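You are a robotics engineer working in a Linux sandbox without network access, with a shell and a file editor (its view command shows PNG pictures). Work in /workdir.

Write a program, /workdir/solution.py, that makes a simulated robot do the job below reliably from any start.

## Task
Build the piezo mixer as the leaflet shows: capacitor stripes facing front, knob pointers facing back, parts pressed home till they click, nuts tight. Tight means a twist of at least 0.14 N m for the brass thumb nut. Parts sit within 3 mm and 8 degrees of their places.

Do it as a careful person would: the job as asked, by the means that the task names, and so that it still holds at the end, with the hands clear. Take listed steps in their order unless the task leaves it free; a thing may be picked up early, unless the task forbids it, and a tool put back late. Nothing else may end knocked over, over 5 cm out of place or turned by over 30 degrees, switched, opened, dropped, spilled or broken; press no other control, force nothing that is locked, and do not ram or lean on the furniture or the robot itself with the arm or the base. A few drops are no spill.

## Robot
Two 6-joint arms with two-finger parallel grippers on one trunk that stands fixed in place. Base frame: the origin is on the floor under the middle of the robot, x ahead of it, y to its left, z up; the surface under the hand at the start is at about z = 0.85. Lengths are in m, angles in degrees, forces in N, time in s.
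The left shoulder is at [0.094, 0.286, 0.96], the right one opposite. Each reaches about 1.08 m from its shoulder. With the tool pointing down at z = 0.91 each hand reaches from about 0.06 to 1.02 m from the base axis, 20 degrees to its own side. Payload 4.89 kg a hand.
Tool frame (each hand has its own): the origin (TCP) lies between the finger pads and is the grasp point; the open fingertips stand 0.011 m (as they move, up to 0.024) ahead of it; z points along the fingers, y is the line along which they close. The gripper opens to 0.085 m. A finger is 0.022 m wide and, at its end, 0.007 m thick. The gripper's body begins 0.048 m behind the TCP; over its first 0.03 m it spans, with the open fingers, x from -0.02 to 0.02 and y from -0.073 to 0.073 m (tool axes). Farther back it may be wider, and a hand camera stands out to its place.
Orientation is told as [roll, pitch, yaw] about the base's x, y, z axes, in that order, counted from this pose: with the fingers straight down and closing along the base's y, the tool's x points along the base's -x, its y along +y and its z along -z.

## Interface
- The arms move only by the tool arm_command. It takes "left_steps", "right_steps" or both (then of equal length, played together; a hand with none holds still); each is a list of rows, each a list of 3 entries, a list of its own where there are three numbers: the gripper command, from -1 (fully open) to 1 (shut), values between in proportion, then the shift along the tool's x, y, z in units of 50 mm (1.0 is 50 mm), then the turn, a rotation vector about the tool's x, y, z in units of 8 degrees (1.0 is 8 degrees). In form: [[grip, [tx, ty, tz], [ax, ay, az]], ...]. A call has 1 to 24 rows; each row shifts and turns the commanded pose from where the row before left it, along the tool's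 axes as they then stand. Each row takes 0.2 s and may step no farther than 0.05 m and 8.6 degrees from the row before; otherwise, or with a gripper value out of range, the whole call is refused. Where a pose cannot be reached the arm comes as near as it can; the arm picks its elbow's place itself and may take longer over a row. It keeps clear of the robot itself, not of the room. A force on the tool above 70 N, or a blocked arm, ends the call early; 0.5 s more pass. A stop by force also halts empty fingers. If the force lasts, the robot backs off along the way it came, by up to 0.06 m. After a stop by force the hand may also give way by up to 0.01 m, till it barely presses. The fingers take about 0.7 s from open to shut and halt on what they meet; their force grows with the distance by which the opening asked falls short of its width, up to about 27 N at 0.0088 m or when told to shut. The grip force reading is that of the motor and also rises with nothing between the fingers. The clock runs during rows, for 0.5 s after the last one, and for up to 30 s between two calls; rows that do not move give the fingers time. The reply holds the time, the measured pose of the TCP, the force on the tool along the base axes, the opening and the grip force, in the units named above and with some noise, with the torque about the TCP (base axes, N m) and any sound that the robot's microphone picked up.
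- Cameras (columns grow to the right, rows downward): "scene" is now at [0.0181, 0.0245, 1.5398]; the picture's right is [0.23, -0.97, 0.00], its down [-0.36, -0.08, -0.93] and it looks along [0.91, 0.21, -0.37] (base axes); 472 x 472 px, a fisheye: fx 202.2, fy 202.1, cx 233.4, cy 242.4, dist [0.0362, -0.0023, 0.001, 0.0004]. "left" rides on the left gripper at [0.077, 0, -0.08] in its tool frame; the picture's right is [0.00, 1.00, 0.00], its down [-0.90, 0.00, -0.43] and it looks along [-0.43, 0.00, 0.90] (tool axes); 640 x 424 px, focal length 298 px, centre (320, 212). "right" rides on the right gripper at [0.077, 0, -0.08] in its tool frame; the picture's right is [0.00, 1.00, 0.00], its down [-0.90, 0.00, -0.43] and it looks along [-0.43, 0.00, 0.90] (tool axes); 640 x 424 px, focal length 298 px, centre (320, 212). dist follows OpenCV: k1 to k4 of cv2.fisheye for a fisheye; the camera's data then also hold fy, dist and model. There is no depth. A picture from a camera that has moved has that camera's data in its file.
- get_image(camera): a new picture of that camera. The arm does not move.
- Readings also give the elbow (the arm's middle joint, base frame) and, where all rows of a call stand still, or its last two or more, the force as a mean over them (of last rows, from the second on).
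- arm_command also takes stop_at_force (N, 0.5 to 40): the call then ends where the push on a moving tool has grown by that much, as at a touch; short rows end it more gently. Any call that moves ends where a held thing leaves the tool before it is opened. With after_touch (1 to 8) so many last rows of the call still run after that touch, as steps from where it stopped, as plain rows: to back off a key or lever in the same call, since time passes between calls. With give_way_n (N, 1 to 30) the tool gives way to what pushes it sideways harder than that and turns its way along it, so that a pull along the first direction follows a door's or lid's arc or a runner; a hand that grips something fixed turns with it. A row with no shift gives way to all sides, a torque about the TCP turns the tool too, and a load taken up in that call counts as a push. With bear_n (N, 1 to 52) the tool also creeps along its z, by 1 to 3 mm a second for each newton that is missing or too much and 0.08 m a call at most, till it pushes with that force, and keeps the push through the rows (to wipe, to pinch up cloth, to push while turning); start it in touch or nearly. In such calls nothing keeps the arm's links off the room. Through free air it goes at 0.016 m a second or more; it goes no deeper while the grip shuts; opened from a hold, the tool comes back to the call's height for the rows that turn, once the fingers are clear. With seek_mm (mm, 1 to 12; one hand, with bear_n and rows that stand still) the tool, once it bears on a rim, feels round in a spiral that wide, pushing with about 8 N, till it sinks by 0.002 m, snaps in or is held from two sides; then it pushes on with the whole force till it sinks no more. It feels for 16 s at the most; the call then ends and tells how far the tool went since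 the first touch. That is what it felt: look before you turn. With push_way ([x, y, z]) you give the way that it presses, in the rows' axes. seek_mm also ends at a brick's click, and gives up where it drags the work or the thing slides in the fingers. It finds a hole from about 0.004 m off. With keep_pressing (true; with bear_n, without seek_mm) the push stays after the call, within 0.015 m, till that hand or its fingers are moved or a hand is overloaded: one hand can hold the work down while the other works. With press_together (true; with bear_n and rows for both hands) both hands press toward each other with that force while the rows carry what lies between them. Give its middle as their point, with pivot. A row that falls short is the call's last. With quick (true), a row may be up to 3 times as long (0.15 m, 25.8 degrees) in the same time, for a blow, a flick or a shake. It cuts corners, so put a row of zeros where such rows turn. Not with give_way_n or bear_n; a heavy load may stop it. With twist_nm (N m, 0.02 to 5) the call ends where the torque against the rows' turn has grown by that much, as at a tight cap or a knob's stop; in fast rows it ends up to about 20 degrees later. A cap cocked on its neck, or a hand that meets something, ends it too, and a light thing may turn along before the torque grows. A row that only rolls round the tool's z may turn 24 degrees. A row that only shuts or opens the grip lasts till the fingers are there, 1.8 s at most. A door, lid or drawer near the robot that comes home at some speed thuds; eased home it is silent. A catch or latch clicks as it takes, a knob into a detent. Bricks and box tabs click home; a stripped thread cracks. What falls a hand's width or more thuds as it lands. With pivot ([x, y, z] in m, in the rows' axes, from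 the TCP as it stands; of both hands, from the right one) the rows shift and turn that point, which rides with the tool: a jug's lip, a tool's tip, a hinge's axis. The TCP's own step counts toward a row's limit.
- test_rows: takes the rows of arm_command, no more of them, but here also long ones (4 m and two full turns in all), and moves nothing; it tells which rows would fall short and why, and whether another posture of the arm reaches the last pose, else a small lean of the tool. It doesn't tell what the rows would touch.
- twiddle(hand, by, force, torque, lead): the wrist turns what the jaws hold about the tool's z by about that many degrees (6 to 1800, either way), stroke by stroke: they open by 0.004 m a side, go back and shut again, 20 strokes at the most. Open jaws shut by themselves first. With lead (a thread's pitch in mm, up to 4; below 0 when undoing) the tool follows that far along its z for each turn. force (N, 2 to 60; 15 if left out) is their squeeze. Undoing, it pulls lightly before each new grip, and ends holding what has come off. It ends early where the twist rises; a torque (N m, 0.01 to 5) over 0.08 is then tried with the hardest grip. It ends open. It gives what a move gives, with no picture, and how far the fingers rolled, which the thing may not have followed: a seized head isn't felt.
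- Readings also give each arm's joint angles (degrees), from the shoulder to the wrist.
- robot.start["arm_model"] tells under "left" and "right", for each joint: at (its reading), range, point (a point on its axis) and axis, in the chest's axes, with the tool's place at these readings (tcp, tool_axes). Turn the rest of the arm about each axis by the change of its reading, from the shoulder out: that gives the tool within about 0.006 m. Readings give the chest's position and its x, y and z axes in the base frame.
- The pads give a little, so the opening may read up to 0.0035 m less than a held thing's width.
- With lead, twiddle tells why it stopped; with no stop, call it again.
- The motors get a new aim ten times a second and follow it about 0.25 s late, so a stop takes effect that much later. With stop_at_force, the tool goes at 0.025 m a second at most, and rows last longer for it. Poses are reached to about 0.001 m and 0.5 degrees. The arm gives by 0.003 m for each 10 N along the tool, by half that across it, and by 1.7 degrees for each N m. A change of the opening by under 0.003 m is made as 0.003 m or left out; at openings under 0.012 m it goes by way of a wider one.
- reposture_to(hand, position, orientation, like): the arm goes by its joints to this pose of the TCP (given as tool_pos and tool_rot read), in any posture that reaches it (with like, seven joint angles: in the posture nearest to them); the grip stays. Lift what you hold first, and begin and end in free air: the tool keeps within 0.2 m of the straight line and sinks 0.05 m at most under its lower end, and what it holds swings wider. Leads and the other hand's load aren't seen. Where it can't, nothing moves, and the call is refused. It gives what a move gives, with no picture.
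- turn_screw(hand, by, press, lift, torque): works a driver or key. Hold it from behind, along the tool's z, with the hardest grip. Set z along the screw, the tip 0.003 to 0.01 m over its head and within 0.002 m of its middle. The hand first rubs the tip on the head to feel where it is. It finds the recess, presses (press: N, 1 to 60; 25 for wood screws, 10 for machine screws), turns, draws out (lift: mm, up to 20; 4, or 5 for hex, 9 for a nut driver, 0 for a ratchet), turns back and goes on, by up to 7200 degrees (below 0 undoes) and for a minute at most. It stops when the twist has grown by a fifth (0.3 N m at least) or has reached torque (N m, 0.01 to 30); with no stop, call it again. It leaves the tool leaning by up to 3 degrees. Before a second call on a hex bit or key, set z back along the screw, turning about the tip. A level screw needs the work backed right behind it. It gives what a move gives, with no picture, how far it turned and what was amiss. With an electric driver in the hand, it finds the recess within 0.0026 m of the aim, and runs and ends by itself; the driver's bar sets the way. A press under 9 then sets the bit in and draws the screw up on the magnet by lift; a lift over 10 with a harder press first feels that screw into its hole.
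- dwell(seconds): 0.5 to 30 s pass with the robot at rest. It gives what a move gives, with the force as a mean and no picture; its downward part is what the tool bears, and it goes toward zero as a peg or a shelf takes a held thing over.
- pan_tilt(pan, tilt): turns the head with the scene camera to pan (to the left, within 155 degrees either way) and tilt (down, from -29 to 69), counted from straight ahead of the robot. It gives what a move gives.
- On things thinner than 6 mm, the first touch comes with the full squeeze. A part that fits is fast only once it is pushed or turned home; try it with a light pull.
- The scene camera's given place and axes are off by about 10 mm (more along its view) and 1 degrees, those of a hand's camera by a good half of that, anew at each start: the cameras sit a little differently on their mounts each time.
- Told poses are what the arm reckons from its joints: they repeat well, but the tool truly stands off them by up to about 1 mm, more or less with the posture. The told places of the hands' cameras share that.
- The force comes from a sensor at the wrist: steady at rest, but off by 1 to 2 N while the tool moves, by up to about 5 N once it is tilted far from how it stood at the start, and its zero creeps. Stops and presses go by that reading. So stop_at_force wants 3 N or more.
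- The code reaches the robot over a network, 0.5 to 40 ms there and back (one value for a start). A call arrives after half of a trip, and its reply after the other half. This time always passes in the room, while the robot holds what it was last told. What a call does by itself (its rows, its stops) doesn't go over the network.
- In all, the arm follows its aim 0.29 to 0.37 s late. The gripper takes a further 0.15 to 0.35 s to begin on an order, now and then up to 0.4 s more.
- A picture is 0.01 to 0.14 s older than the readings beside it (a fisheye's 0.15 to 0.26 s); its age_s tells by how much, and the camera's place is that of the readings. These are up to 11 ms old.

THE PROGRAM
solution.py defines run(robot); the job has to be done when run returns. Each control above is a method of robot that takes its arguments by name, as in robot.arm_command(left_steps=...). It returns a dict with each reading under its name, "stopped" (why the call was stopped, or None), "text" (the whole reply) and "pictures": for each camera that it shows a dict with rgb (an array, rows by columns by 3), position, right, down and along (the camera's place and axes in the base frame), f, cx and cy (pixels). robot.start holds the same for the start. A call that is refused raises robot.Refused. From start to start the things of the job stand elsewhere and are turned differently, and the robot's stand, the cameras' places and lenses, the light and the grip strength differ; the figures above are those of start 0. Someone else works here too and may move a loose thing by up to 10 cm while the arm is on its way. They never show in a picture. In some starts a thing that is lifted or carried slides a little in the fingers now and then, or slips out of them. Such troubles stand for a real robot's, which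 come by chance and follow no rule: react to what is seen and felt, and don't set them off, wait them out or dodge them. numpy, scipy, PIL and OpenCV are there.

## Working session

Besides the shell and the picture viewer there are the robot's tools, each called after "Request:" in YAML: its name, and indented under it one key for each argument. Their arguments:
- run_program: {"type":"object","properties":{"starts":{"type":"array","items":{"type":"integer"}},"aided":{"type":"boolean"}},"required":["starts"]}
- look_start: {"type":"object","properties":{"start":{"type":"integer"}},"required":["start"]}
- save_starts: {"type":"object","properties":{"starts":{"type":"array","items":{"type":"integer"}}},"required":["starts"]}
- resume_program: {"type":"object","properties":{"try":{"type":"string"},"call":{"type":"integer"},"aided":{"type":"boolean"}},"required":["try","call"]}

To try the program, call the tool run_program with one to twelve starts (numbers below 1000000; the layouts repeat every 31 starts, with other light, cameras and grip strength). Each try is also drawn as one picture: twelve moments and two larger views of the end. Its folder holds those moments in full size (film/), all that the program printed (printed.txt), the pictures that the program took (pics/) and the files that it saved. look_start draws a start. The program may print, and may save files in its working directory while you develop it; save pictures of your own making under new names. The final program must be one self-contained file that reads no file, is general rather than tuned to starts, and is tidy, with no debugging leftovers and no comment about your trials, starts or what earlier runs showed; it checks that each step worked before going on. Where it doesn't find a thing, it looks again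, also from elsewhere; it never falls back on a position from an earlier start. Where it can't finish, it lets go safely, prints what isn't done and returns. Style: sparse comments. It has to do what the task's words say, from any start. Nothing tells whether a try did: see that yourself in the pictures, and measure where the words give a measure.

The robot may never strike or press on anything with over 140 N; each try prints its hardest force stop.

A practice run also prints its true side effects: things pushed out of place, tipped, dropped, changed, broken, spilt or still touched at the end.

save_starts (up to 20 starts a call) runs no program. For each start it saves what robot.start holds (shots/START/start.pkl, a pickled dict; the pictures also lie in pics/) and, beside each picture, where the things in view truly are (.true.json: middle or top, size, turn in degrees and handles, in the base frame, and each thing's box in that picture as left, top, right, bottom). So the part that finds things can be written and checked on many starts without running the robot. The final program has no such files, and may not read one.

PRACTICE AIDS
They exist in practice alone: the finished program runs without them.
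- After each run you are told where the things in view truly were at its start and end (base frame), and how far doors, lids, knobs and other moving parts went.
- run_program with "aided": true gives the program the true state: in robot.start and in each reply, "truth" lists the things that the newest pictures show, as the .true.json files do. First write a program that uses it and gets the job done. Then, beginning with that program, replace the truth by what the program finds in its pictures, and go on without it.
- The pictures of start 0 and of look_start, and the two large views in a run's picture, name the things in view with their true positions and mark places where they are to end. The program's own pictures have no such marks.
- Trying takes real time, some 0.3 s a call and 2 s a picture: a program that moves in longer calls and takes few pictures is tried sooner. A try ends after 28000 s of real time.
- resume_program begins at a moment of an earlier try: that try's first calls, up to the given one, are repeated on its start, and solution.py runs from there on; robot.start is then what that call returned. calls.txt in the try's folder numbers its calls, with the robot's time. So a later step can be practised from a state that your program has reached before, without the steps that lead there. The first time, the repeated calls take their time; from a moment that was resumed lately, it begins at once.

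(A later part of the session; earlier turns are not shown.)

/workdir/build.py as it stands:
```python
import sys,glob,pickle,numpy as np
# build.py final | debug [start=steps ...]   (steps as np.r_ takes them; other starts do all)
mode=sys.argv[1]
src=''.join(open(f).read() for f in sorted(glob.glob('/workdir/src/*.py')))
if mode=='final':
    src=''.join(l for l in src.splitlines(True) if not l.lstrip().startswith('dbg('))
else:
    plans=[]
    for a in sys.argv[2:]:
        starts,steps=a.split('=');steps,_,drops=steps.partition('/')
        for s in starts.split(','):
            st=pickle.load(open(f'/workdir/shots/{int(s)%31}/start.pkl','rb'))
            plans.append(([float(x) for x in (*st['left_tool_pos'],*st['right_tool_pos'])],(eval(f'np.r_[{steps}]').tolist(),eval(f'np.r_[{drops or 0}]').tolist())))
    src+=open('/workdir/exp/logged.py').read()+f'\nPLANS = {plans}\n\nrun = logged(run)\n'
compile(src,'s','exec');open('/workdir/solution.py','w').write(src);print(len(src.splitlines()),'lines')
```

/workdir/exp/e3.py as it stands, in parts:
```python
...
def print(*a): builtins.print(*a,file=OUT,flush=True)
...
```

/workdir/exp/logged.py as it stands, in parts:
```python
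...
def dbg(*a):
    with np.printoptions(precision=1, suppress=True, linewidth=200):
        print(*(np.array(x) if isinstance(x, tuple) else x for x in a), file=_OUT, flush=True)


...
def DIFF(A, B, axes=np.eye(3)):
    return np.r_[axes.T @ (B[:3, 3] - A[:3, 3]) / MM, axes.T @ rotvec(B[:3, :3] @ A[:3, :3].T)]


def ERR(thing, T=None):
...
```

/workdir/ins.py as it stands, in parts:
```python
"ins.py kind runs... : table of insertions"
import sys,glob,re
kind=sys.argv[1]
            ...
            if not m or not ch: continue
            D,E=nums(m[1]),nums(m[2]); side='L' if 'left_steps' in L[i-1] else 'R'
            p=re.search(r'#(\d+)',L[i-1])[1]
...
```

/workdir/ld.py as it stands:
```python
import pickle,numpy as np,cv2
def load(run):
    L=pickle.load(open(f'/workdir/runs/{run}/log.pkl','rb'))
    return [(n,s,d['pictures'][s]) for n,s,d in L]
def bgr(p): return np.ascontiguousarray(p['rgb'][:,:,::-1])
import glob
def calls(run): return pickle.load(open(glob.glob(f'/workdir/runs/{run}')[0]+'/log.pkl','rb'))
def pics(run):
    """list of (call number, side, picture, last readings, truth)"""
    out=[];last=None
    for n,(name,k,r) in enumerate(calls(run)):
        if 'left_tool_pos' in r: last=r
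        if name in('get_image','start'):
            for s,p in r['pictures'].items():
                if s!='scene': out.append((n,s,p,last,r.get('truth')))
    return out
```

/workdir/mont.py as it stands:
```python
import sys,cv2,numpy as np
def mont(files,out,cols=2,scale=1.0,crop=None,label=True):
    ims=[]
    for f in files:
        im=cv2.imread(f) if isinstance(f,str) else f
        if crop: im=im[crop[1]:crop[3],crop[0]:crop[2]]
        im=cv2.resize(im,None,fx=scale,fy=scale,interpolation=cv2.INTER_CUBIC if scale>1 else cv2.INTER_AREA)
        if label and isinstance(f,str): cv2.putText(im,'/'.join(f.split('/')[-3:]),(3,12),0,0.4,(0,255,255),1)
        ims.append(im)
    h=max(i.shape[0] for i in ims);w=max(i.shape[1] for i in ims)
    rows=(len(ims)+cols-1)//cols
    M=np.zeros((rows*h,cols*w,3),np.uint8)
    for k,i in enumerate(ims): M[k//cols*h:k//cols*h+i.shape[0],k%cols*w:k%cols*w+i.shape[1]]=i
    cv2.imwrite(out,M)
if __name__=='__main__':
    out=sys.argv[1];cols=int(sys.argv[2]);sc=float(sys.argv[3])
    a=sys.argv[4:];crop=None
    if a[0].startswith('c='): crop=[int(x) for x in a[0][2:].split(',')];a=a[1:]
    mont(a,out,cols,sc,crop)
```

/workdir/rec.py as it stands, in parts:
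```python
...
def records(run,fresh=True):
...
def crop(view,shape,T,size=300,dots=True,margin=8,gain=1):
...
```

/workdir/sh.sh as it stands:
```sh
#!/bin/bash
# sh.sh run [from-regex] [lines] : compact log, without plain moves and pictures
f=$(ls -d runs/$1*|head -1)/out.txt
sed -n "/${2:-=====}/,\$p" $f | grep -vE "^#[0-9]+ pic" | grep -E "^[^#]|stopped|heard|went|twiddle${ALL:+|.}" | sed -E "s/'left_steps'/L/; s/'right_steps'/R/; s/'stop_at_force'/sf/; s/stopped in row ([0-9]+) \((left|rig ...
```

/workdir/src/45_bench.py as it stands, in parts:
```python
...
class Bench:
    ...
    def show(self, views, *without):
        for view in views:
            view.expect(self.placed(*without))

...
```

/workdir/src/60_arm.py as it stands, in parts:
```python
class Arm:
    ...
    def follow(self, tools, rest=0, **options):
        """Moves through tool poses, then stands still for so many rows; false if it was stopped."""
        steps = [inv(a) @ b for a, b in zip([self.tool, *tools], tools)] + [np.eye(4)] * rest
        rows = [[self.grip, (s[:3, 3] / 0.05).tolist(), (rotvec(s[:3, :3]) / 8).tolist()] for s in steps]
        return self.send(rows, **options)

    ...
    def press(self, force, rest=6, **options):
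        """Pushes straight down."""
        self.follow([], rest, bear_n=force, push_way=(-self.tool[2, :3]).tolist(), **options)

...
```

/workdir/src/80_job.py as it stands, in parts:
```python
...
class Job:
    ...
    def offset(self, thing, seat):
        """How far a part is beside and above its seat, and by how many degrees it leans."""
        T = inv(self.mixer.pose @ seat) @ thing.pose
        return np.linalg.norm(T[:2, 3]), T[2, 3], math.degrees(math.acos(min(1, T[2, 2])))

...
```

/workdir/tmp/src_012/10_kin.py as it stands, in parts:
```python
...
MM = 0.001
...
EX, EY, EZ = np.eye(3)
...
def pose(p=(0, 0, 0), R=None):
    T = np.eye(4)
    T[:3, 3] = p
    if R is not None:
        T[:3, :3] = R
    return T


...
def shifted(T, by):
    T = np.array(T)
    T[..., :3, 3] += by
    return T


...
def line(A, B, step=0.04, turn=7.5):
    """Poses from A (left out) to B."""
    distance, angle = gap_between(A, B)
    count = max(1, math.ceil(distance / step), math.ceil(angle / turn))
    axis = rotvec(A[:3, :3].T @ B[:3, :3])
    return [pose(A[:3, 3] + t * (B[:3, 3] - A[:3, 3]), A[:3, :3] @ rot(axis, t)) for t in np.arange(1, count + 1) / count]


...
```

```bash
cd /workdir && ls runs | sed 's/_start.*//' | uniq | tr '\n' ' '; ls runs/006*; grep -nE "bear_n" runs/006_start0/out.txt | sed -E "s/'left_steps'/L/; s/the (left|right) tool went since the first touch/went/" | cut -c1-190 | head -40
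```

```text
003 004 005 006 007 008 009 010 011 012 013 014 015 016 017 calls.txt
film
film.png
log.pkl
out.txt
pics
printed.txt
solution.py
39:#26 t36.4  {L: 4, 'bear_n': 3} p[0.5806, 0.2357, 0.9078] F[-3.3, 0.9, 3.0] w26.4 g26.6
41:#27 t37.8  {L: 4, 'bear_n': 6} p[0.5807, 0.2357, 0.9064] F[-3.8, 0.3, 4.5] w26.4 g26.7
43:#28 t39.3  {L: 4, 'bear_n': 10} p[0.5806, 0.2358, 0.9057] F[-5.4, 0.4, 9.2] w26.4 g27.2
45:#29 t40.8  {L: 4, 'bear_n': 15} p[0.5806, 0.2358, 0.904] F[-6.8, 3.3, 12.8] w26.4 g26.6
47:#30 t42.3  {L: 4, 'bear_n': 20} p[0.5815, 0.2357, 0.9002] F[-5.5, 1.0, 15.0] w26.4 g26.7 heard: snap
49:#31 t43.8  {L: 4, 'bear_n': 26} p[0.5818, 0.2355, 0.8977] F[-4.5, 1.7, 22.4] w26.4 g27.2
97:#63 t83.8  {L: 4, 'bear_n': 3} p[0.6587, 0.2326, 0.9118] F[0.8, 0.0, 5.3] w22.1 g26.9
99:#64 t85.3  {L: 4, 'bear_n': 6} p[0.6589, 0.2326, 0.9117] F[-0.7, -0.4, 5.7] w22.1 g26.8
101:#65 t86.7  {L: 4, 'bear_n': 10} p[0.659, 0.2325, 0.9107] F[-1.4, -0.2, 8.1] w22.1 g27.1
103:#66 t88.2  {L: 4, 'bear_n': 15} p[0.6592, 0.2326, 0.9098] F[-2.6, -0.1, 15.1] w22.1 g26.3
105:#67 t89.7  {L: 4, 'bear_n': 20} p[0.6594, 0.2326, 0.9042] F[-2.2, 0.9, 11.3] w22.1 g26.5 heard: snap
107:#68 t91.2  {L: 4, 'bear_n': 26} p[0.6595, 0.2331, 0.9017] F[-2.3, 1.6, 22.8] w21.6 g26.8
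149:#96 t136.3  {L: 6, 'bear_n': 22, 'seek_mm': 4} p[0.7267, 0.189, 0.9025] F[0.2, 1.3, 1.4] w28.1 g26.9 went: [-0.0012, -0.0015, -0.0065] heard: snap stopped in row 6 (left hand): it sank a
230:#151 t217.5  {L: 4, 'bear_n': 3} p[0.5999, 0.1835, 0.9187] F[0.0, 1.0, 2.3] w12.0 g26.9
232:#152 t219.0  {L: 4, 'bear_n': 6} p[0.6001, 0.1834, 0.9175] F[-0.4, 1.2, 5.2] w12.0 g27.4
234:#153 t220.5  {L: 4, 'bear_n': 10} p[0.6001, 0.1834, 0.9172] F[-1.7, 2.3, 9.8] w12.0 g26.4
236:#154 t222.0  {L: 4, 'bear_n': 15} p[0.6001, 0.1835, 0.9171] F[-2.5, 2.9, 13.9] w12.0 g27.0
238:#155 t223.4  {L: 4, 'bear_n': 20} p[0.6, 0.1838, 0.9171] F[-3.5, 3.0, 18.5] w12.0 g27.4
240:#156 t224.9  {L: 4, 'bear_n': 26} p[0.6001, 0.1837, 0.9117] F[-4.9, 2.7, 23.5] w12.0 g26.7 heard: snap
306:#200 t296.6  {L: 6, 'bear_n': 22, 'seek_mm': 4} p[0.6352, 0.1823, 0.914] F[-1.6, 0.1, 0.2] w12.0 g27.0 went: [-0.0014, -0.0006, -0.0055] heard: snap stopped in row 6 (left hand): it sank
371:#243 t362.1  {L: 8, 'bear_n': 22} p[0.5645, 0.1834, 0.9191] F[-5.6, 6.0, 20.2] w12.0 g26.8
437:#287 t437.1  {L: 8, 'bear_n': 22} p[0.6721, 0.179, 0.9137] F[-4.4, 3.7, 20.9] w12.0 g26.8 heard: snap
473:#310 t471.3  {L: 8, 'bear_n': 5} p[0.6443, 0.1884, 0.9374] F[0.0, 1.7, -1.5] w54.0 g26.9
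475:#311 t473.2  {L: 6, 'bear_n': 12} p[0.6445, 0.1882, 0.9334] F[0.6, 2.2, 8.0] w54.0 g26.8
513:#334 t500.5  {L: 4, 'bear_n': 3} p[0.524, 0.1258, 0.9455] F[0.3, 0.9, 0.5] w19.9 g26.6
551:#355 t699.6  {L: 4, 'bear_n': 3} p[0.7569, 0.1122, 0.9464] F[-0.2, 0.9, 0.1] w19.9 g26.3
605:#388 t912.8  {L: 4, 'bear_n': 3} p[0.5622, 0.1409, 0.9494] F[-1.4, 3.4, 3.5] w19.2 g26.5
607:#389 t914.3  {L: 4, 'bear_n': 6} p[0.5622, 0.1408, 0.9452] F[-1.1, 1.4, 0.9] w19.2 g27.0
609:#390 t915.7  {L: 4, 'bear_n': 10} p[0.5624, 0.1407, 0.9408] F[-4.1, 2.5, 9.2] w19.2 g26.9
611:#391 t917.2  {L: 4, 'bear_n': 15} p[0.5623, 0.1411, 0.9398] F[-5.3, 3.1, 12.7] w19.2 g27.0 heard: snap
613:#392 t918.7  {L: 4, 'bear_n': 20} p[0.5622, 0.141, 0.9395] F[-5.7, 3.1, 18.5] w19.2 g27.2
615:#393 t920.2  {L: 4, 'bear_n': 26} p[0.5621, 0.1409, 0.936] F[-6.0, 4.0, 23.3] w18.7 g27.0
647:#412 t950.6  {L: 6, 'bear_n': 22, 'seek_mm': 4} p[0.5954, 0.1357, 0.9374] F[-0.7, 2.4, 2.0] w19.2 g27.1 went: [-0.002, -0.0018, -0.014] heard: snap stopped in row 6 (left hand): it sank 
```

```bash
cd /workdir && W=175 bash sh.sh 017_start5 '^#382 ' 150 | grep -vE "^ alt|^ stroke" | head -75
```

```text
#382 t707.6 {R: 4} p[0.7069, -0.0717, 0.9714] F[0.3, 0.4, 1.6] w0.0 g21.2 the held thing left the tool
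TROUBLE the nut slipped out of the fingers
found nut [730.5 -34.7 855 ] [0 0 10] True 1.81 E[0.5 0.3 0 ] tilt 0/180 yaw 0.0
plan nut True [('right', (0.8), ([0 , 0 , 26.3, 0 , 0 , -10 ]))]
 track nut [-0.4 -0.1 0 0 0 0 ] f0.90 l1.85 792 E[0.1 0.2 0 ] tilt 0/180 yaw 0.0
 track nut [0.1 -0.2 0 0 0 0 ] f0.85 l1.87 1460 E[0.2 0 0 ] tilt 0/180 yaw 0.0
 held nut [-0.4 0 -0.1 0 0 0 ] f0.79 l1.87 E[1.1 0.4 0.1] tilt 0/180 yaw 0.0
 held nut [0 -0.1 0 0 0 0 ] f0.81 l1.69 E[-0.7 0.9 -0.5] tilt 0/180 yaw 0.0
 track chassis [-1.6 -0.6 0 0 0 -0.1] f0.69 l1.88 95603 E[-0.8 0.8 0.1] tilt 0/0 yaw 0.2
 held nut [0 0 0 0 0 0] f0.81 l1.63 E[-0.7 0.4 0 ] tilt 0/180 yaw 0.0
 track chassis [-0.2 0.2 0 0 0 0 ] f0.64 l1.88 99405 E[-1 1 0.1] tilt 0/0 yaw 0.2
 touched [-0.1 0.1 0.5 0 -0.2 -0.1] E[0 1 -0.1] tilt 0/180 yaw 0.0
 pressed False [0 0.2 0.4 0.1 -0.2 -0.1] E[0.1 1.1 -0.2] tilt 0/180 yaw 0.0
 held nut [0.5 0.1 0.1 0 0 0 ] f0.77 l1.57 E[0.6 1 1.4] tilt 0/180 yaw 0.0
 track chassis [0.3 -0.2 0 0 0 0 ] f0.70 l1.88 98092 E[-0.6 0.8 0.1] tilt 0/0 yaw 0.2
 held nut [0.1 0 0 0 0 0 ] f0.77 l1.56 E[0.6 0.8 1.8] tilt 0/180 yaw 0.0
 track chassis [-0.3 -0.1 0 0 0 0 ] f0.64 l1.88 100977 E[-1 0.7 0.1] tilt 0/0 yaw 0.2
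#417 t774.1 {R: 7, sf: 5} p[0.6236, 0.0326, 0.9394] F[0.6, 0.7, 2.2] w20.1 g25.4 STOP@7
 touched [0.8 0 2.1 0.2 0.1 -0.2] E[1 0.7 1.5] tilt 0/180 yaw 0.0
#418 t781.7 {R: 6, 'bear_n': 8, 'seek_mm': 4} p[0.623, 0.0312, 0.9393] F[0.4, 1.6, 1.6] w20.1 g25.7 went: [-0.0005, -0.0014, -0.0002] SANK
 pressed False [0.2 -1.2 2 0.7 0.1 -0.1] E[0.4 0.5 1.4] tilt 1/179 yaw 0.0
 held nut [-0.1 0 0 0 0 0 ] f0.80 l1.59 E[0.4 1.1 1.4] tilt 0/180 yaw 0.0
 track chassis [-0.1 -0.4 0 0 0 -0.3] f0.70 l1.89 97377 E[-0.1 0.3 0.1] tilt 0/0 yaw -0.1
 held nut [0 0 0 0 0 -0] f0.77 l1.53 E[0.3 0.6 1 ] tilt 0/180 yaw 0.0
 track chassis [-0.2 0 0 0 0 0 ] f0.64 l1.87 100070 E[-0.2 0.3 0.1] tilt 0/0 yaw -0.1
#433 t818.6 {R: 7, sf: 5} p[0.6211, 0.0314, 0.9473] F[0.7, 0.7, 2.1] w20.1 g25.7 STOP@4
 touched [-0.6 -0.8 10 0 -0.3 0.3] E[0.6 0.4 1.3] tilt 0/180 yaw 0.0
#434 t821.2 {R: 6, 'bear_n': 8, 'seek_mm': 4} p[0.622, 0.0322, 0.9389] F[1.1, 0.5, 2.5] w20.1 g25.7 went: [0.0009, 0.0007, -0.0082] SANK
 pressed False [0.5 0.1 1.6 0 -0.8 0 ] E[0.7 0.2 0.9] tilt 1/180 yaw 0.0
 held nut [-0.2 0 0 0 0 0 ] f0.79 l1.58 E[0.6 0.3 0.7] tilt 0/179 yaw 0.0
 track chassis [0.1 -0.2 0 0 0 0 ] f0.70 l1.89 97104 E[-0.2 0.1 0.1] tilt 0/0 yaw -0.1
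 held nut [0 0 0 0 0 -0] f0.79 l1.55 E[0.5 0.4 1.2] tilt 0/179 yaw 0.0
 track chassis [-0.1 0.2 0 0 0 0 ] f0.63 l1.88 99134 E[-0.2 0.3 0.1] tilt 0/0 yaw -0.1
#447 t855.2 {R: 7, sf: 5} p[0.6223, 0.0321, 0.9388] F[0.1, 0.7, 2.1] w20.1 g25.8 STOP@7
 touched [0.3 0 1.5 0.1 0 0 ] E[0.4 1.2 0.8] tilt 0/180 yaw 0.0
#448 t861.0 {R: 6, 'bear_n': 8, 'seek_mm': 4} p[0.6233, 0.0323, 0.9384] F[0.9, 0.3, 1.4] w20.1 g25.6 went: [0.0011, 0.0004, -0.0005] SANK
 pressed False [1.2 0.1 1.1 -0.3 0.2 0 ] E[0.4 0.2 0.4] tilt 0/180 yaw 0.0
TROUBLE the nut didn't find its seat
#457 t883.0 {R: 12, sf: 4} p[0.4201, 0.0299, 0.8759] F[-0.1, 0.3, 2.2] w20.1 g26.0 STOP@8
found nut [419.3 29.5 855 ] [0 0 10] True 1.92 E[0.3 0.5 0 ] tilt 0/180 yaw 0.0
found nut [424.6 21.4 855 ] [0 0 10] True 1.76 E[0.6 0.4 0 ] tilt 0/180 yaw 0.0
plan nut True [('left', (0.8), ([0 , 0 , 26.3, 0 , 0 , -10 ]))]
 track nut [-0.2 -0.6 0 0 0 0 ] f0.87 l1.79 737 E[0.4 -0.2 0 ] tilt 0/180 yaw 0.0
 track nut [0.1 0.4 0 0 0 0 ] f0.81 l1.86 1314 E[0.5 0.2 0 ] tilt 0/180 yaw 0.0
 held nut [-0.1 0 0 0 0 0 ] f0.82 l1.82 E[0 -0.6 0 ] tilt 0/180 yaw 0.0
 held nut [-0.1 -0.1 0 0 0 0 ] f0.77 l1.45 E[-0.3 0.8 0.6] tilt 0/180 yaw 0.0
 track chassis [1.3 -0.3 0 0 0 -0.2] f0.55 l1.96 35710 E[0.1 1 0.1] tilt 0/0 yaw -0.3
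 held nut [0 0 0 0 0 0] f0.78 l1.43 E[-0.3 -0.2 0.6] tilt 0/180 yaw 0.0
 track chassis [0.3 -0.3 0 0 0 0 ] f0.55 l1.92 38384 E[0.4 0.7 0.1] tilt 0/0 yaw -0.3
 touched [-1.1 0 0.7 0.3 0 -0.4] E[0.2 0.5 0.1] tilt 0/180 yaw 0.0
 pressed False [-1 0 0.7 0.2 -0.1 -0.4] E[0.3 0.5 0.1] tilt 0/180 yaw 0.0
 held nut [-0.9 -0.1 -0.1 0 0 0 ] f0.82 l1.37 E[-0.6 1 -0.5] tilt 0/179 yaw 0.0
 track chassis [-0.4 0.1 0 0 0 0 ] f0.55 l1.97 35892 E[0 0.8 0.1] tilt 0/0 yaw -0.3
 held nut [-0.1 0 0 0 0 0 ] f0.83 l1.35 E[-0.1 0.4 -1.2] tilt 0/180 yaw 0.0
 track chassis [0.2 -0.1 0 0 0 0.1] f0.53 l1.93 37305 E[0.2 0.7 0.1] tilt 0/0 yaw -0.3
 touched [-0.6 0.2 -0.2 0.1 0 0.4] E[-0.4 0.7 -0.8] tilt 0/180 yaw 0.0
#504 t981.8 {L: 6, 'bear_n': 8, 'seek_mm': 4} p[0.6232, 0.031, 0.9367] F[-0.5, -0.1, -0.2] w20.1 g25.6 went: [-0.0009, 0.0006, -0.001] SANK
 pressed False [-1.1 0.7 -1.3 -0.3 -0.3 0.4] E[0.1 1.3 -1.9] tilt 0/180 yaw 0.0
 held nut [-0.7 0 -0.1 0 0 0 ] f0.80 l1.31 E[-0.9 1.8 -1.4] tilt 0/180 yaw 0.0
 track chassis [-0.6 0.3 0 0 0 0 ] f0.52 l1.93 35704 E[0.6 0 0.1] tilt 0/0 yaw -0.3
 held nut [-0.1 0 0 0 0 0 ] f0.78 l1.40 E[-1.3 1.1 -1.4] tilt 0/180 yaw 0.0
 track chassis [-0.1 -0.1 0 0 0 0 ] f0.53 l1.92 37234 E[0.5 -0.1 0.1] tilt 0/0 yaw -0.3
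#519 t1018.6 {L: 7, sf: 5} p[0.6236, 0.0292, 0.9447] F[-0.2, 0.1, 1.0] w20.1 g25.7 STOP@5
 touched [-0.6 -0.5 6.9 0 0.1 -0.1] E[-1.2 1.1 -1.7] tilt 0/180 yaw 0.0
#520 t1023.0 {L: 6, 'bear_n': 8, 'seek_mm': 4} p[0.6224, 0.0313, 0.9366] F[0.3, -0.3, 1.0] w20.1 g25.4 went: [-0.0013, 0.002, -0.0081] SANK
 pressed False [-1.6 1.5 -1.3 -0.1 -0.2 -0.1] E[-1.2 1.2 -1.9] tilt 0/180 yaw 0.0
 held nut [0 0 0 0 0 0] f0.83 l1.35 E[-1.2 1.1 -2 ] tilt 0/180 yaw 0.0
 track chassis [0.2 0 0 0 0 -0.3] f0.57 l1.95 35895 E[0.7 -0.1 0.1] tilt 0/0 yaw 0.4
 held nut [0 0 0 0 0 0] f0.82 l1.41 E[-1.3 2 -1.5] tilt 0/180 yaw 0.0
 track chassis [-0.1 0.2 0 0 0 0 ] f0.55 l1.92 37513 E[0.6 0 0.1] tilt 0/0 yaw 0.4
#535 t1059.2 {L: 7, sf: 5} p[0.6225, 0.0304, 0.9436] F[-0.8, 0.7, -0.7] w20.1 g25.9 STOP@6
 touched [-1.2 0.5 5.8 -0.2 0 -0.2] E[-1.2 1.3 -1.8] tilt 0/180 yaw 0.0
#536 t1065.3 {L: 6, 'bear_n': 8, 'seek_mm': 4} p[0.6211, 0.0312, 0.9368] F[0.9, 0.4, 1.2] w20.1 g25.9 went: [-0.0014, 0.0005, 0.0001] SANK
 pressed False [-2.2 1.2 -1 -0.4 -0.7 0.5] E[-1.4 2 -1.6] tilt 1/179 yaw 0.0
TROUBLE the nut didn't find its seat
```

```bash
cd /workdir && cat pv.py rec.py; grep -nE "pic|found nut|track nut" runs/017_start5/out.txt | sed -n '/#37[0-9]/,/#39[5-9]/p' | cut -c1-100 | head -20
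```

```text
"pv.py run n[:x0,y0,x1,y1] ... : montage of a run's pictures by call number"
from dev import *
def show(ims,cols=3,name='a'):
    h=max(i.shape[0] for i in ims);w=max(i.shape[1] for i in ims);ims=[np.pad(i,((0,h-i.shape[0]),(0,w-i.shape[1]),(0,0))) for i in ims]
    cols=min(cols,len(ims));ims+=[ims[0]*0]*(-len(ims)%cols)
    cv2.imwrite(f'/workdir/tmp/{name}.png',np.vstack([np.hstack(ims[i:i+cols]) for i in range(0,len(ims),cols)]))
if __name__=='__main__':
    P={n:p for n,s,p,_,_ in pics(sys.argv[1])};ims=[]
    for a in sys.argv[2:]:
        n,*c=a.split(':');im=bgr(P[int(n)])
        if c: x0,y0,x1,y1=(200,100,440,300) if c[0]=='c' else map(int,c[0].split(','));im=im[y0:y1,x0:x1]
        im=cv2.resize(im,None,fx=420/im.shape[1],fy=420/im.shape[1],interpolation=cv2.INTER_CUBIC if c else cv2.INTER_AREA);cv2.putText(im,n,(3,14),0,.5,(255,255,255));ims.append(im)
    show(ims)
"replay of recorded Bench calls"
from dev import *
from pv import show
import dev
class _U(pickle.Unpickler):
    def persistent_load(s,n): return globals()[n] if n!='robot' else None
Form.by_marks=None
_K={k.name:k for k,_ in leaflet_steps()}
def records(run,fresh=True):
    d=glob.glob(f'/workdir/runs/{run}')[0]
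    R=_U(open(d+'/recs.pkl','rb')).load();C=calls(run)
    out=[]
    for n,name,b,args,truth in R:
        def full(a):
            if isinstance(a,tuple) and a and a[0]=='view':
                p=C[a[1]][2]['pictures'][a[2]];v=View(p,a[6],a[3],a[4]) if len(a)>6 else View(p,pose(p['position'],np.stack([p['right'],p['down'],p['along']],1))@inv(LENS),LENS@a[3],a[4]);v.hands=a[5];v.n=a[1];v.side=a[2];return v
            return [full(x) for x in a] if isinstance(a,list) else a
        if fresh:
            for t in b.things:
                if t.name in _K: t.form=_K[t.name].form
        out.append((n,name,b,(lambda args=args,full=full:[full(a) for a in args]),truth,args[0].name if isinstance(args[0],Thing) else None))
    return out
def truth_of(truth,thing,T=None):
    T=thing.pose if T is None else T
    c=[t for t in truth if all(w in t['name'] for w in thing.name.split())]
    return min(c,key=lambda t:np.linalg.norm(t['centre']-apply(T,thing.form.middle))) if c else None
def yaw_err(T,t,period=360):
    v=-T[:3,2] if t['tilt']>60 else T[:3,0]
    return (np.degrees(np.arctan2(v[1],v[0]))-t['yaw']+period/2)%period-period/2
def crop(view,shape,T,size=300,dots=True,margin=8,gain=1):
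    px=view.project(apply(T,shape.outer));c=(px.min(0)+px.max(0))/2;h=np.ptp(px,axis=0).max()/2+margin;s=size/2/h
    M=np.array([[s,0,size/2-.5-s*c[0]],[0,s,size/2-.5-s*c[1]]])
    im=cv2.warpAffine(np.clip(view.rgb[:,:,::-1]*gain,0,255).astype('u1'),M,(size,size),flags=cv2.INTER_CUBIC)
    if dots:
        idx=view.edge_samples(shape,T)
        for u,v in view.project(apply(T,shape.edges[idx,:3]))@M[:,:2].T+M[:,2]: cv2.circle(im,(int(round(u)),int(round(v))),1,(255,0,255),-1)
    cv2.putText(im,str(view.n),(3,14),0,.5,(255,255,255))
    return im
if __name__=='__main__':
    ims=[]
    for run in sys.argv[2:]:
      for n,name,b,args,truth,tn in records(run):
        if tn and sys.argv[1] in tn:
            a=args();t=a[0];v=a[1] if name=='track_held' else a[1][0]
            try: getattr(b,name)(*a)
            except Trouble as e: print(n,e)
            if t.pose is not None: ims.append(crop(v,t.form.shape,t.pose))
    show(ims[:20],5)
def job_at(run,call):
    "the Job as it was at the last record up to a call"
    import rec
    r=[r for r in records(run) if r[0]<=call][-1];n,name,b,args,truth,tn=r
    try: getattr(b,name)(*args())
    except Trouble: pass
    job=Job(Stub(calls(run)[0][2]));job.bench=b;job.mixer=b.things[0];job.kinds={k.form:k for k in _K.values()}
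    return job,truth
def plan_at(run,call,step):
    job,truth=job_at(run,call);k,seat=leaflet_steps()[step];t=time.time()
    try:
        thing,route,final=job.plan(_K[k.name],seat)
        print(call,thing.name,final,[(c.arm.side,round(float(c.cost),1),c.loose,(thing.pose@c.grasp)[:3,2].round(1),c.end[2,:3].round(1)) for c in route],round(time.time()-t,1),'s')
    except Trouble as e: print(call,e,round(time.time()-t,1),'s')
    return job
628:#373 pic right r0.9
634:#375 pic right r0.9
635:  track nut [-0.5 -1.6  0.  -0.  -0.  -0. ] f0.91 l1.85 797 E[ 1.4  0.3 -0. ] tilt 0/0 yaw 0.0
637:#377 pic right r1.4
638:  track nut [-0.   0.5  0.   0.   0.   0. ] f0.86 l1.88 1476 E[ 1.4  0.8 -0. ] tilt 0/0 yaw 0.0
642:#381 pic right r1.0
651:#387 pic right r1.0
652:found nut [730.5 -34.7 855. ] [-0. -0. 10.] True 1.81 E[ 0.5  0.3 -0. ] tilt 0/180 yaw 0.0
655:#389 pic right r0.9
656:  track nut [-0.4 -0.1  0.  -0.  -0.  -0. ] f0.90 l1.85 792 E[ 0.1  0.2 -0. ] tilt 0/180 yaw 0.0
658:#391 pic right r0.9
659:  track nut [ 0.1 -0.2  0.  -0.   0.   0. ] f0.85 l1.87 1460 E[0.2 0.  0. ] tilt 0/180 yaw 0.0
663:#395 pic right r0.9
```

```bash
cd /workdir && export OMP_NUM_THREADS=1 PYTHONPATH=/workdir:$PYTHONPATH && cat > tmp/n1.py <<'E'
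from rec import *
ims=[]
for n,name,b,args,truth,tn in records('017_start5'):
    if tn=='nut' and 374<=n<=402:
        a=args();t=a[0];v=a[1] if name=='track_held' else a[1][0]
        getattr(b,name)(*a);ims.append(crop(v,t.form.shape,t.pose,dots=False))
show(ims,4)
E
python tmp/n1.py
```

```text
(no output)
```

View /workdir/tmp/a.png

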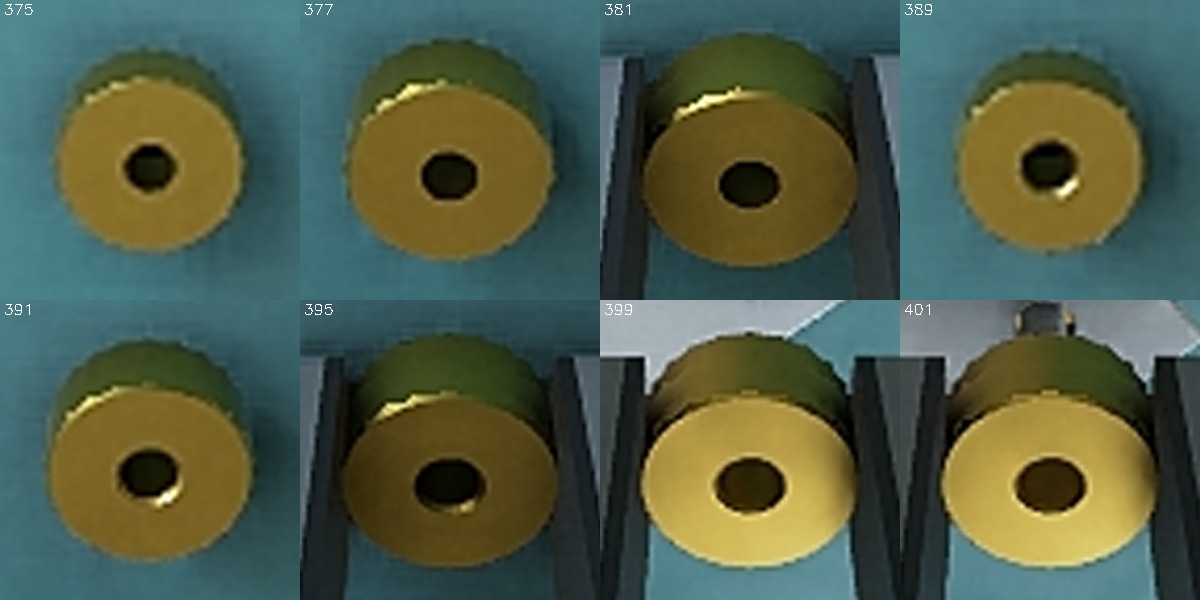

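```bash
cd /workdir && python ins.py nut 017 | awk '{print $5}' | tr '\n' ' '; echo; W=165 bash sh.sh 017_start14 '===== panel' 150 | grep -vE "^ alt|^ stroke" | head -44; echo ...; tail -22 runs/017_start14/out.txt | cut -c1-170
```

```text
h5.2 h0.5 h2.1 h10.0 h1.5 h0.7 h-0.2 h6.9 h5.8 h5.6 h0.7 h0.7 h0.1 h0.7 h0.8 h0.4 h5.5 h5.1 h5.4 h5.1 h5.3 h5.5 h5.1 h5.5 h5.2 h5.4 h5.5 h5.5 h5.2 h7.6 h5.3 h5.5 h5.3 h4.6 h5.3 h5.3 h5.4 h5.5 
===== panel cpu 133
plan panel True [('left', (0.9), ([0 , 3.8, 27.1, 0 , 1.7, -9.8]))]
 track panel [0.7 -0.4 -2.2 -2.6 1.1 5.2] f0.26 l1.35 92097 E[21 4 -6.8] tilt 3/12 yaw -2.6
found panel [949.8 161.9 872.9] [0 0 10] True 1.53 E[-11.2 -12.1 16.9] tilt 0/0 yaw -179.6
plan panel True [('left', (2.5), ([0 , 8.2, 27.1, 0 , -1.7, -9.8]))]
 track panel [-0.8 0.8 0.7 -0.1 0.3 -0.3] f0.28 l1.51 89413 E[-11.9 -11.3 17.6] tilt 0/0 yaw -179.8
found panel [949.3 164.4 872.9] [0 0 10] True 1.54 E[-11.7 -9.6 16.9] tilt 0/0 yaw -179.6
plan panel True [('left', (2.5), ([0 , 8.2, 27.1, 0 , -1.7, -9.8]))]
 track panel [-0.3 -0.3 0.2 -0.1 0.2 0 ] f0.29 l1.55 88239 E[-12 -9.8 17.1] tilt 1/0 yaw -179.7
found panel [949.2 162.5 872.6] [0 0 10] True 1.55 E[-11.8 -11.5 16.6] tilt 0/0 yaw -179.7
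plan panel True [('left', (2.4), ([0 , 8.2, 27.1, 0 , -1.7, -9.8]))]
 track panel [-0.5 1.4 0.8 0 0.1 -0.2] f0.25 l1.52 87303 E[-12.3 -10.1 17.4] tilt 0/0 yaw -179.9
found panel [949.4 164.5 872.3] [0 0 10] True 1.54 E[-11.6 -9.5 16.3] tilt 0/0 yaw -179.2
plan panel True [('left', (2.4), ([0 , 8.2, 27.1, 0 , -1.7, -9.8]))]
 track panel [0 -1.7 0 0.2 -0.2 -0.4] f0.25 l1.52 86898 E[-11.6 -11.2 16.3] tilt 0/0 yaw -179.6
found panel [949.1 164.6 872.6] [0 0 10] True 1.54 E[-11.9 -9.4 16.6] tilt 0/0 yaw -179.6
plan panel True [('left', (2.4), ([0 , 8.2, 27.1, 0 , -1.7, -9.8]))]
 track panel [-0.3 -0.3 1.4 -0.2 0.1 -0.2] f0.27 l1.51 88516 E[-12.2 -9.6 18 ] tilt 1/0 yaw -179.8
found panel [949.6 164.3 872.8] [-0.1 0 10 ] True 1.53 E[-11.4 -9.7 16.8] tilt 0/0 yaw -179.7
plan panel True [('left', (2.4), ([0 , 8.2, 27.1, 0 , -1.7, -9.8]))]
 track panel [-1 -0.1 0.7 -0.1 0.4 -0.2] f0.27 l1.52 88554 E[-12.3 -9.8 17.4] tilt 1/0 yaw -179.9
found panel [949.6 163.2 872.7] [-0.1 0 10 ] True 1.54 E[-11.4 -10.8 16.7] tilt 0/0 yaw -179.4
plan panel True [('left', (2.5), ([0 , 8.2, 27.1, 0 , -1.7, -9.8]))]
 track panel [-0.3 -0.2 0.2 0.6 0.4 0.4] f0.26 l1.53 87408 E[-11.7 -11.2 16.9] tilt 0/0 yaw -179.0
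found panel [949.3 162.8 872.9] [0 0 10] True 1.53 E[-11.7 -11.2 16.9] tilt 0/0 yaw -179.6
plan panel True [('left', (2.5), ([0 , 8.2, 27.1, 0 , -1.7, -9.8]))]
 track panel [-0.5 0.9 0.4 -1 -0.3 -0.4] f0.26 l1.53 87945 E[-12.2 -10.1 17.3] tilt 1/0 yaw 180.0
found panel [932.8 160.8 878.2] [0 -2 9.8] False 1.51 E[11.8 1.8 3.2] tilt 11/12 yaw -179.6
plan panel True [('left', (1.4), ([0 , 6 , 25.5, 0 , 0 , -10 ]))]
 track panel [-0.4 -0.2 0.8 -0.1 -0.2 0.1] f0.53 l1.46 81877 E[11.4 1.6 4 ] tilt 11/12 yaw -179.6
 track panel [0.2 0.2 -1 0.1 0.2 0 ] f0.62 l1.67 99239 E[11.5 1.8 3 ] tilt 11/12 yaw -179.6
 held panel [-0.2 0 0 0 0 0 ] f0.54 l1.60 E[11.6 2.1 3.1] tilt 11/12 yaw -179.5
 held panel [0.3 0 0 0 0 0 ] f0.14 l1.09 E[-9.9 -1 7.2] tilt 0/34 yaw 179.7
 track chassis [-0.3 -1.6 0 0 0 -0.1] f0.55 l1.42 45350 E[0 -1 0] tilt 0/0 yaw 0.4
#702 t1212.2 {L: 2, sf: 6} p[0.7776, 0.1553, 0.9707] F[1.0, 0.3, -0.7] w54.1 g24.5 STOP@2
#703 t1213.4 {L: 1, sf: 6} p[0.7814, 0.1554, 0.9679] F[-0.1, 0.2, -1.8] w54.1 g24.7 STOP@1
TROUBLE the panel met something above its seat
#707 t1224.1 {L: 3, sf: 6} p[0.9245, 0.1604, 0.9271] F[0.3, 0.8, -2.4] w54.1 g25.4 STOP@3
found panel [931.4 156.4 892.8] [0 -2.8 9.6] False 1.82 E[0.4 0.4 -0.2] tilt 16/16 yaw 0.5
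plan panel True [('left', (3.1), ([0 , -0.3, 28.3, 0 , 5 , -8.7]))]
 track panel [0.4 0.2 0.2 0 -0.1 0.1] f0.72 l1.80 118001 E[0.8 0.6 0 ] tilt 16/16 yaw 0.6
 track panel [-0.3 0 0.2 0 0.2 -0.2] f0.69 l1.83 137811 E[0.5 0.6 0.1] tilt 16/16 yaw 0.5
 held panel [-0.2 -0.1 0 0 0.1 -0.3] f0.57 l1.78 E[0.7 0.5 0.2] tilt 16/16 yaw 0.4
 held panel [-0.1 0 0 0 0 0 ] f0.55 l1.59 E[0.2 0.3 0.7] tilt 0/0 yaw 0.4
...
#1142 t1956.4 r1.6  {'right_steps': 4} p[0.4905, -0.0399, 0.9696] F[-1.0, -0.4, -1.3] w30.4 g0.0
#1143 pic right r0.8
found nut [489.6 -40.3 855. ] [-0. -0. 10.] True 1.87 E[ 0.6 -0.3  0. ] tilt 0/0 yaw 0.0
plan nut False [('right', np.float64(0.0), array([ -0. ,  -0. ,  26.3,   0. ,   0. , -10. ]))]
#1144 t1959.2 r2.3  {'right_steps': 1} p[0.4899, -0.0405, 0.9695] F[-0.6, -0.4, -0.8] w30.4 g0.1
#1145 pic right r0.8
  track nut [ 0.3  0.1  0.  -0.  -0.  -0. ] f0.89 l1.86 776 E[ 0.9 -0.2  0. ] tilt 0/0 yaw 0.0
#1146 t1962.2 r3.2  {'right_steps': 2, 'stop_at_force': 8} p[0.4901, -0.0406, 0.9105] F[-1.1, -0.2, -0.6] w30.4 g0.1
#1147 pic right r0.8
  track nut [-0.2 -0.2  0.   0.   0.  -0. ] f0.88 l1.87 1432 E[ 0.8 -0.4  0. ] tilt 0/0 yaw 0.0
#1148 t1963.9 r1.8  {'right_steps': 1, 'stop_at_force': 8} p[0.489, -0.0404, 0.8866] F[-0.8, -0.4, -0.5] w30.4 g0.0
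#1149 t1965.3 r1.8  {'right_steps': 4, 'stop_at_force': 6} p[0.4899, -0.04, 0.876] F[-1.0, -0.4, -0.3] w30.4 g0.1
#1150 t1966.7 r1.9  {'right_steps': 1} p[0.4899, -0.04, 0.8759] F[-0.9, -0.4, -0.1] w20.1 g24.9
#1151 t1968.1 r2.2  {'right_steps': 4} p[0.49, -0.0401, 0.9712] F[-1.0, -0.4, -1.4] w20.1 g24.9
#1152 t1969.0 r1.2  {'right_steps': 1} p[0.49, -0.0401, 0.971] F[-1.1, -0.5, -1.2] w20.1 g24.3
#1153 t1972.9 r7.1  {'right_steps': 3, 'stop_at_force': 6} p[0.4903, -0.0401, 0.8875] F[-1.1, -0.4, -0.9] w20.1 g24.8
#1154 t1975.2 r3.6  {'right_steps': 12, 'stop_at_force': 4} p[0.4902, -0.0402, 0.8759] F[-0.5, -0.2, -0.5] w20.1 g25.3 stopped in row 9 (right hand): the force on the too
#1155 t1976.4 r1.5  {'right_steps': 1} p[0.4902, -0.0402, 0.8759] F[-0.7, -0.5, -0.6] w30.4 g0.0
#1156 t1978.0 r1.4  {'right_steps': 5} p[0.4902, -0.0402, 0.8759] F[-0.6, -0.6, -0.9] w30.4 g0.0
#1157 t1979.4 r1.2  {'right_steps': 4} p[0.4905, -0.0401, 0.9699] F[-0.9, -0.2, -1.3] w30.4 g0.1
#1158 pic right r0.8
found nut [490.4 -40.1 855. ] [ 0.  0. 10.] True 1.85 E[ 0.4 -0.1  0. ] tilt 0/0 yaw 0.0
```

```bash
cd /workdir && export OMP_NUM_THREADS=1 PYTHONPATH=/workdir:$PYTHONPATH && cat > mv.py <<'E'
"mv.py run.. : jumps of things that the hands weren't near"
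from dev import *
import dev
for run in sys.argv[1:]:
  for d in sorted(glob.glob(f'/workdir/runs/{run}*'),key=lambda d:int(d.split('start')[1])):
    name=d.split('/')[-1];last={};out=[]
    for n,(c,k,r) in enumerate(calls(name)):
        for t in r.get('truth') or []:
            key=t.get('id') or t['name']
            if any(w in key for w in('chassis','panel','rack','leaflet')):
                v=np.r_[t['centre'],t['yaw'],t['tilt']]
                if key in last and (np.linalg.norm(v[:3]-last[key][1][:3])>.004) and not('mixer panel' in key and (v[2]>.9 or last[key][1][2]>.9)):
                    out.append(f"{key.split()[-1]} #{last[key][0]}-{n} {((v-last[key][1])*[1e3,1e3,1e3,1,1]).round().astype(int).tolist()}")
                last[key]=n,v
    print(name,'; '.join(out))
E
python mv.py 013 014 017
```

```text
013_start0 
013_start1 
013_start3 
013_start4 
014_start7 
014_start9 
014_start11 
014_start12 
017_start2 
017_start5 
017_start6 
017_start7 rack #66-117 [-4, 4, 0, 1, 0]; panel #357-358 [0, 0, -12, 0, 0]
017_start8 
017_start10 
017_start13 
017_start14 chassis #186-187 [3, -5, 34, 8, 31]; chassis #187-188 [15, -1, -29, -2, -27]; panel #187-188 [-15, 4, 5, 6, 7]; panel #189-190 [-3, 0, 4, 0, 7]; chassis #266-267 [-6, -1, -2, -1, -1]; panel #266-267 [-3, -1, 3, 0, 4]; chassis #270-271 [15, -2, 5, 5, 4]; panel #270-271 [0, 1, -10, 3, -14]; panel #312-313 [-2, 0, 4, 0, 7]; panel #314-315 [2, 0, -4, 0, -7]; panel #317-318 [-2, -1, 4, 0, 7]; chassis #321-322 [-1, -5, -2, -1, -1]; panel #321-322 [0, -8, 1, -2, 3]; chassis #419-420 [4, 4, 0, 2, 0]; panel #419-420 [4, 10, -2, 3, -1]; rest #181-674 [21, 13, 0, 9, 0]
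```

```bash
cd /workdir && ALL=1 W=165 bash sh.sh 017_start14 '^#181 ' 22; echo; W=165 bash sh.sh 017_start14 '^#25[0-9] ' 24 | grep -v "^ alt"
```

```text
#181 t327.3 {L: 2, sf: 6} p[0.8193, 0.1238, 0.9275] F[0.0, -0.1, 0.6] w21.9 g24.9
 held cap [0 0 0 0 0 -0.1] f0.76 l0.48 E[-0.3 0.2 0.3] tilt 0/0 yaw -0.7
 alt [0.1 0 -0.1 0 0.4 -0.2] 0.00
 track chassis [0.3 0.3 0 0 0 0 ] f0.61 l1.36 150691 E[-0.3 0.4 0 ] tilt 0/0 yaw 0.5
#183 t328.5 {L: 1, sf: 6} p[0.82, 0.1245, 0.9238] F[0.0, 0.1, 0.8] w21.9 g24.8
#184 t330.1 {L: 6, sf: 5} p[0.8197, 0.1242, 0.9213] F[0.0, -0.2, 1.7] w21.9 g24.8 STOP@5
 touched [0.3 -0.4 7.1 -0.1 -0.2 0.1] E[-0.8 0.5 1.1] tilt 0/1 yaw -0.5
#185 t347.6 {L: 6, 'bear_n': 20.336, 'seek_mm': 4} p[0.8239, 0.1252, 0.9131] F[0.6, 0.2, 0.8] w21.6 g24.9 went: [0.0042, 0.0011, -0.0075] SANK
 pressed False [4.4 0.7 -1.1 0.2 0 -4 ] E[1.3 0.6 -5.1] tilt 0/13 yaw -5.6
 held cap [0 -0.1 0 0 0 -1.1] f0.36 l0.09 E[1.3 0.5 -5.2] tilt 0/13 yaw -4.4
 alt [1 0 -4.2 0 6.7 -4.4] 0.29
 SLID cap [1 0 -4.2 0 6.7 -4.4] f0.65 l0.07 E[1.3 0.6 -1 ] tilt 7/13 yaw -1.1
 track chassis [0.3 -0.4 0 0 0 0.1] f0.61 l1.44 157639 E[0 0.1 0 ] tilt 0/0 yaw 0.6
#187 t351.3 {L: 3, sf: 15} p[0.8244, 0.1258, 0.98] F[-0.4, 0.5, -8.0] w21.6 g24.7
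#188 t352.1 {L: 1} p[0.8166, 0.1229, 0.981] F[0.3, 0.5, 0.1] w21.6 g25.2
 held cap [0.4 -0.2 0.1 -0.2 0 -1.4] f0.41 l0.12 E[-0.6 -0.2 0.1] tilt 0/16 yaw -3.2
 alt [0.1 -0.1 1.3 -0.5 -3.4 -4.2] 0.15
 SLID cap [0.1 -0.1 1.3 -0.5 -3.4 -4.2] f0.56 l0.31 E[-0.7 -0.2 -1.2] tilt 3/16 yaw -0.3
 track chassis [-0.1 1.1 0 0 0 -0.3] f0.19 l0.69 106967 E[-18.2 7.2 -5 ] tilt 0/4 yaw -5.8
found chassis [786.9 169.1 886.6] [0 0 10] True 1.23 E[0.9 1.1 -5 ] tilt 0/4 yaw 0.8
#190 t354.7 {L: 1} p[0.8437, 0.1246, 0.9778] F[-0.3, 0.0, 0.3] w21.6 g24.5
 held cap [0 0 0 0 0 -0.1] f0.55 l0.02 E[-1.2 -0.7 -0.5] tilt 0/12 yaw -0.2

 held cap [-0.1 0 0 0 0 -1.3] f0.78 l1.07 E[-0.1 0.2 0.9] tilt 45/45 yaw -0.1
 held cap [0 0 0 0 0 -0.3] f0.77 l0.39 E[-0.6 0.2 0.7] tilt 0/1 yaw -0.1
 track chassis [-1.3 0.4 0 0 0 0.8] f0.35 l1.24 104158 E[0.9 1.8 -4 ] tilt 0/4 yaw 0.2
 held cap [0 0 0 0 0 -0.1] f0.79 l0.35 E[-0.7 0.7 0.4] tilt 0/1 yaw 0.1
 track chassis [0.3 -1 0 0 0 -0.5] f0.29 l1.09 148899 E[0.2 0.8 -4 ] tilt 0/3 yaw 0.7
found chassis [786.2 167.6 886.6] [0 0 10] True 1.09 E[0.2 0.6 -4 ] tilt 0/3 yaw 0.5
 held cap [0.1 0 0 0 0 -0.1] f0.80 l0.29 E[-0.8 0 0.8] tilt 0/1 yaw 0.7
 track chassis [-0.5 0.8 0 0 0 0.4] f0.35 l1.26 103028 E[0.7 1.5 -4 ] tilt 0/3 yaw 0.9
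 held cap [-0.1 0 0 0 0 0 ] f0.79 l0.40 E[-1 0.3 1.1] tilt 0/0 yaw 0.2
 track chassis [0 -1.2 0 0 0 -0.4] f0.30 l1.09 149916 E[-0.3 0.3 -4 ] tilt 0/3 yaw 0.5
#265 t479.8 {L: 1, sf: 6} p[0.8423, 0.1235, 0.9276] F[-0.1, -0.1, 2.1] w21.9 g24.8 STOP@1
#266 t481.1 {L: 6, sf: 5} p[0.8419, 0.1232, 0.9276] F[-0.8, -0.2, 3.0] w21.9 g25.1 STOP@4
 touched [-0.7 0.5 12.2 -0.3 0.1 0 ] E[-0.6 1.1 0.2] tilt 0/3 yaw -0.5
#267 t491.9 {L: 6, 'bear_n': 20.336, 'seek_mm': 4} p[0.8425, 0.1232, 0.9176] F[-0.5, 0.1, 1.0] w21.6 g24.5 went: [0.0002, -0.0001, -0.0096] SANK
 pressed False [0.6 0.2 2.2 -0.7 -1 -1.8] E[2.6 0.8 -4.9] tilt 1/19 yaw -3.3
 held cap [0.1 0 0 0 0 -1 ] f0.40 l-0.50 E[2.5 0.8 -4.9] tilt 1/19 yaw -2.3
TROUBLE the cap sits askew in the fingers
#274 t506.6 {L: 13, sf: 4} p[0.4901, 0.0302, 0.8926] F[-0.1, 0.0, 1.1] w21.6 g24.9 STOP@11
```

```bash
cd /workdir && export OMP_NUM_THREADS=1 PYTHONPATH=/workdir:$PYTHONPATH
sed -i "s#^    src+=open('/workdir/exp/logged.py').read()+#    src+=open('/workdir/exp/logged.py').read()+(open(os.environ['EXTRA']).read() if 'EXTRA' in os.environ else '')+#; s/^import sys,glob/import os,sys,glob/" build.py
cat > exp/hop.py <<'E'


def _truth(thing):
    return ERR(thing)


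def _push(job, arm, kind, seat, feel):
    thing, arm.clicked = arm.load, False
    job.robot._limit = 1e4
    top = arm.tool
    axes = job.mixer.pose[:3, :3]

    def hop(dx, dy, step=1.0):
        at = shifted(top, axes @ (dx * MM, dy * MM, 0))
        high = shifted(arm.tool, (top[2, 3] - arm.tool[2, 3]) * EZ)
        arm.follow([high, at, at] + line(at, shifted(at, -6 * MM * EZ), step * MM), stop_at_force=4)
        h = job.offset(thing, seat)[1] / MM
        dbg("HOP", dx, dy, f"h{h:.1f}", "stop" if arm.stopped else "free", DIFF(at, arm.tool, axes)[:2], ERR(thing))
        return h

    n = getattr(job, "n_exp", 0)
    job.n_exp = n + 1
    hs = {}
    for d in (0, 0, 0.7, -0.7, 1.4, -1.4, 2.1, -2.1, 3):
        hs[d, 0] = hop(d, 0)
    for d in (0, 0.7, -0.7, 1.4, -1.4, 2.1, -2.1):
        hs[0, d] = hop(0, d)
    force = min(kind.force, 0.82 * arm.squeeze)
    if n == 1:
        hop(3, 0)
        arm.press(force, rest=10)
        dbg("HOP rimpress", arm.clicked, DIFF(job.mixer.pose @ seat, thing.pose), ERR(thing))
    best = min(hs, key=lambda k: hs[k] + 0.2 * np.hypot(*k))
    hop(*best)
    arm.press(force, rest=10)
    dbg("HOP press", best, arm.clicked, DIFF(job.mixer.pose @ seat, thing.pose), ERR(thing))
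    return True


Job.push = _push
E
EXTRA=exp/hop.py python build.py debug 5,7,10,13=1,2,3
```

```text
2206 lines
```

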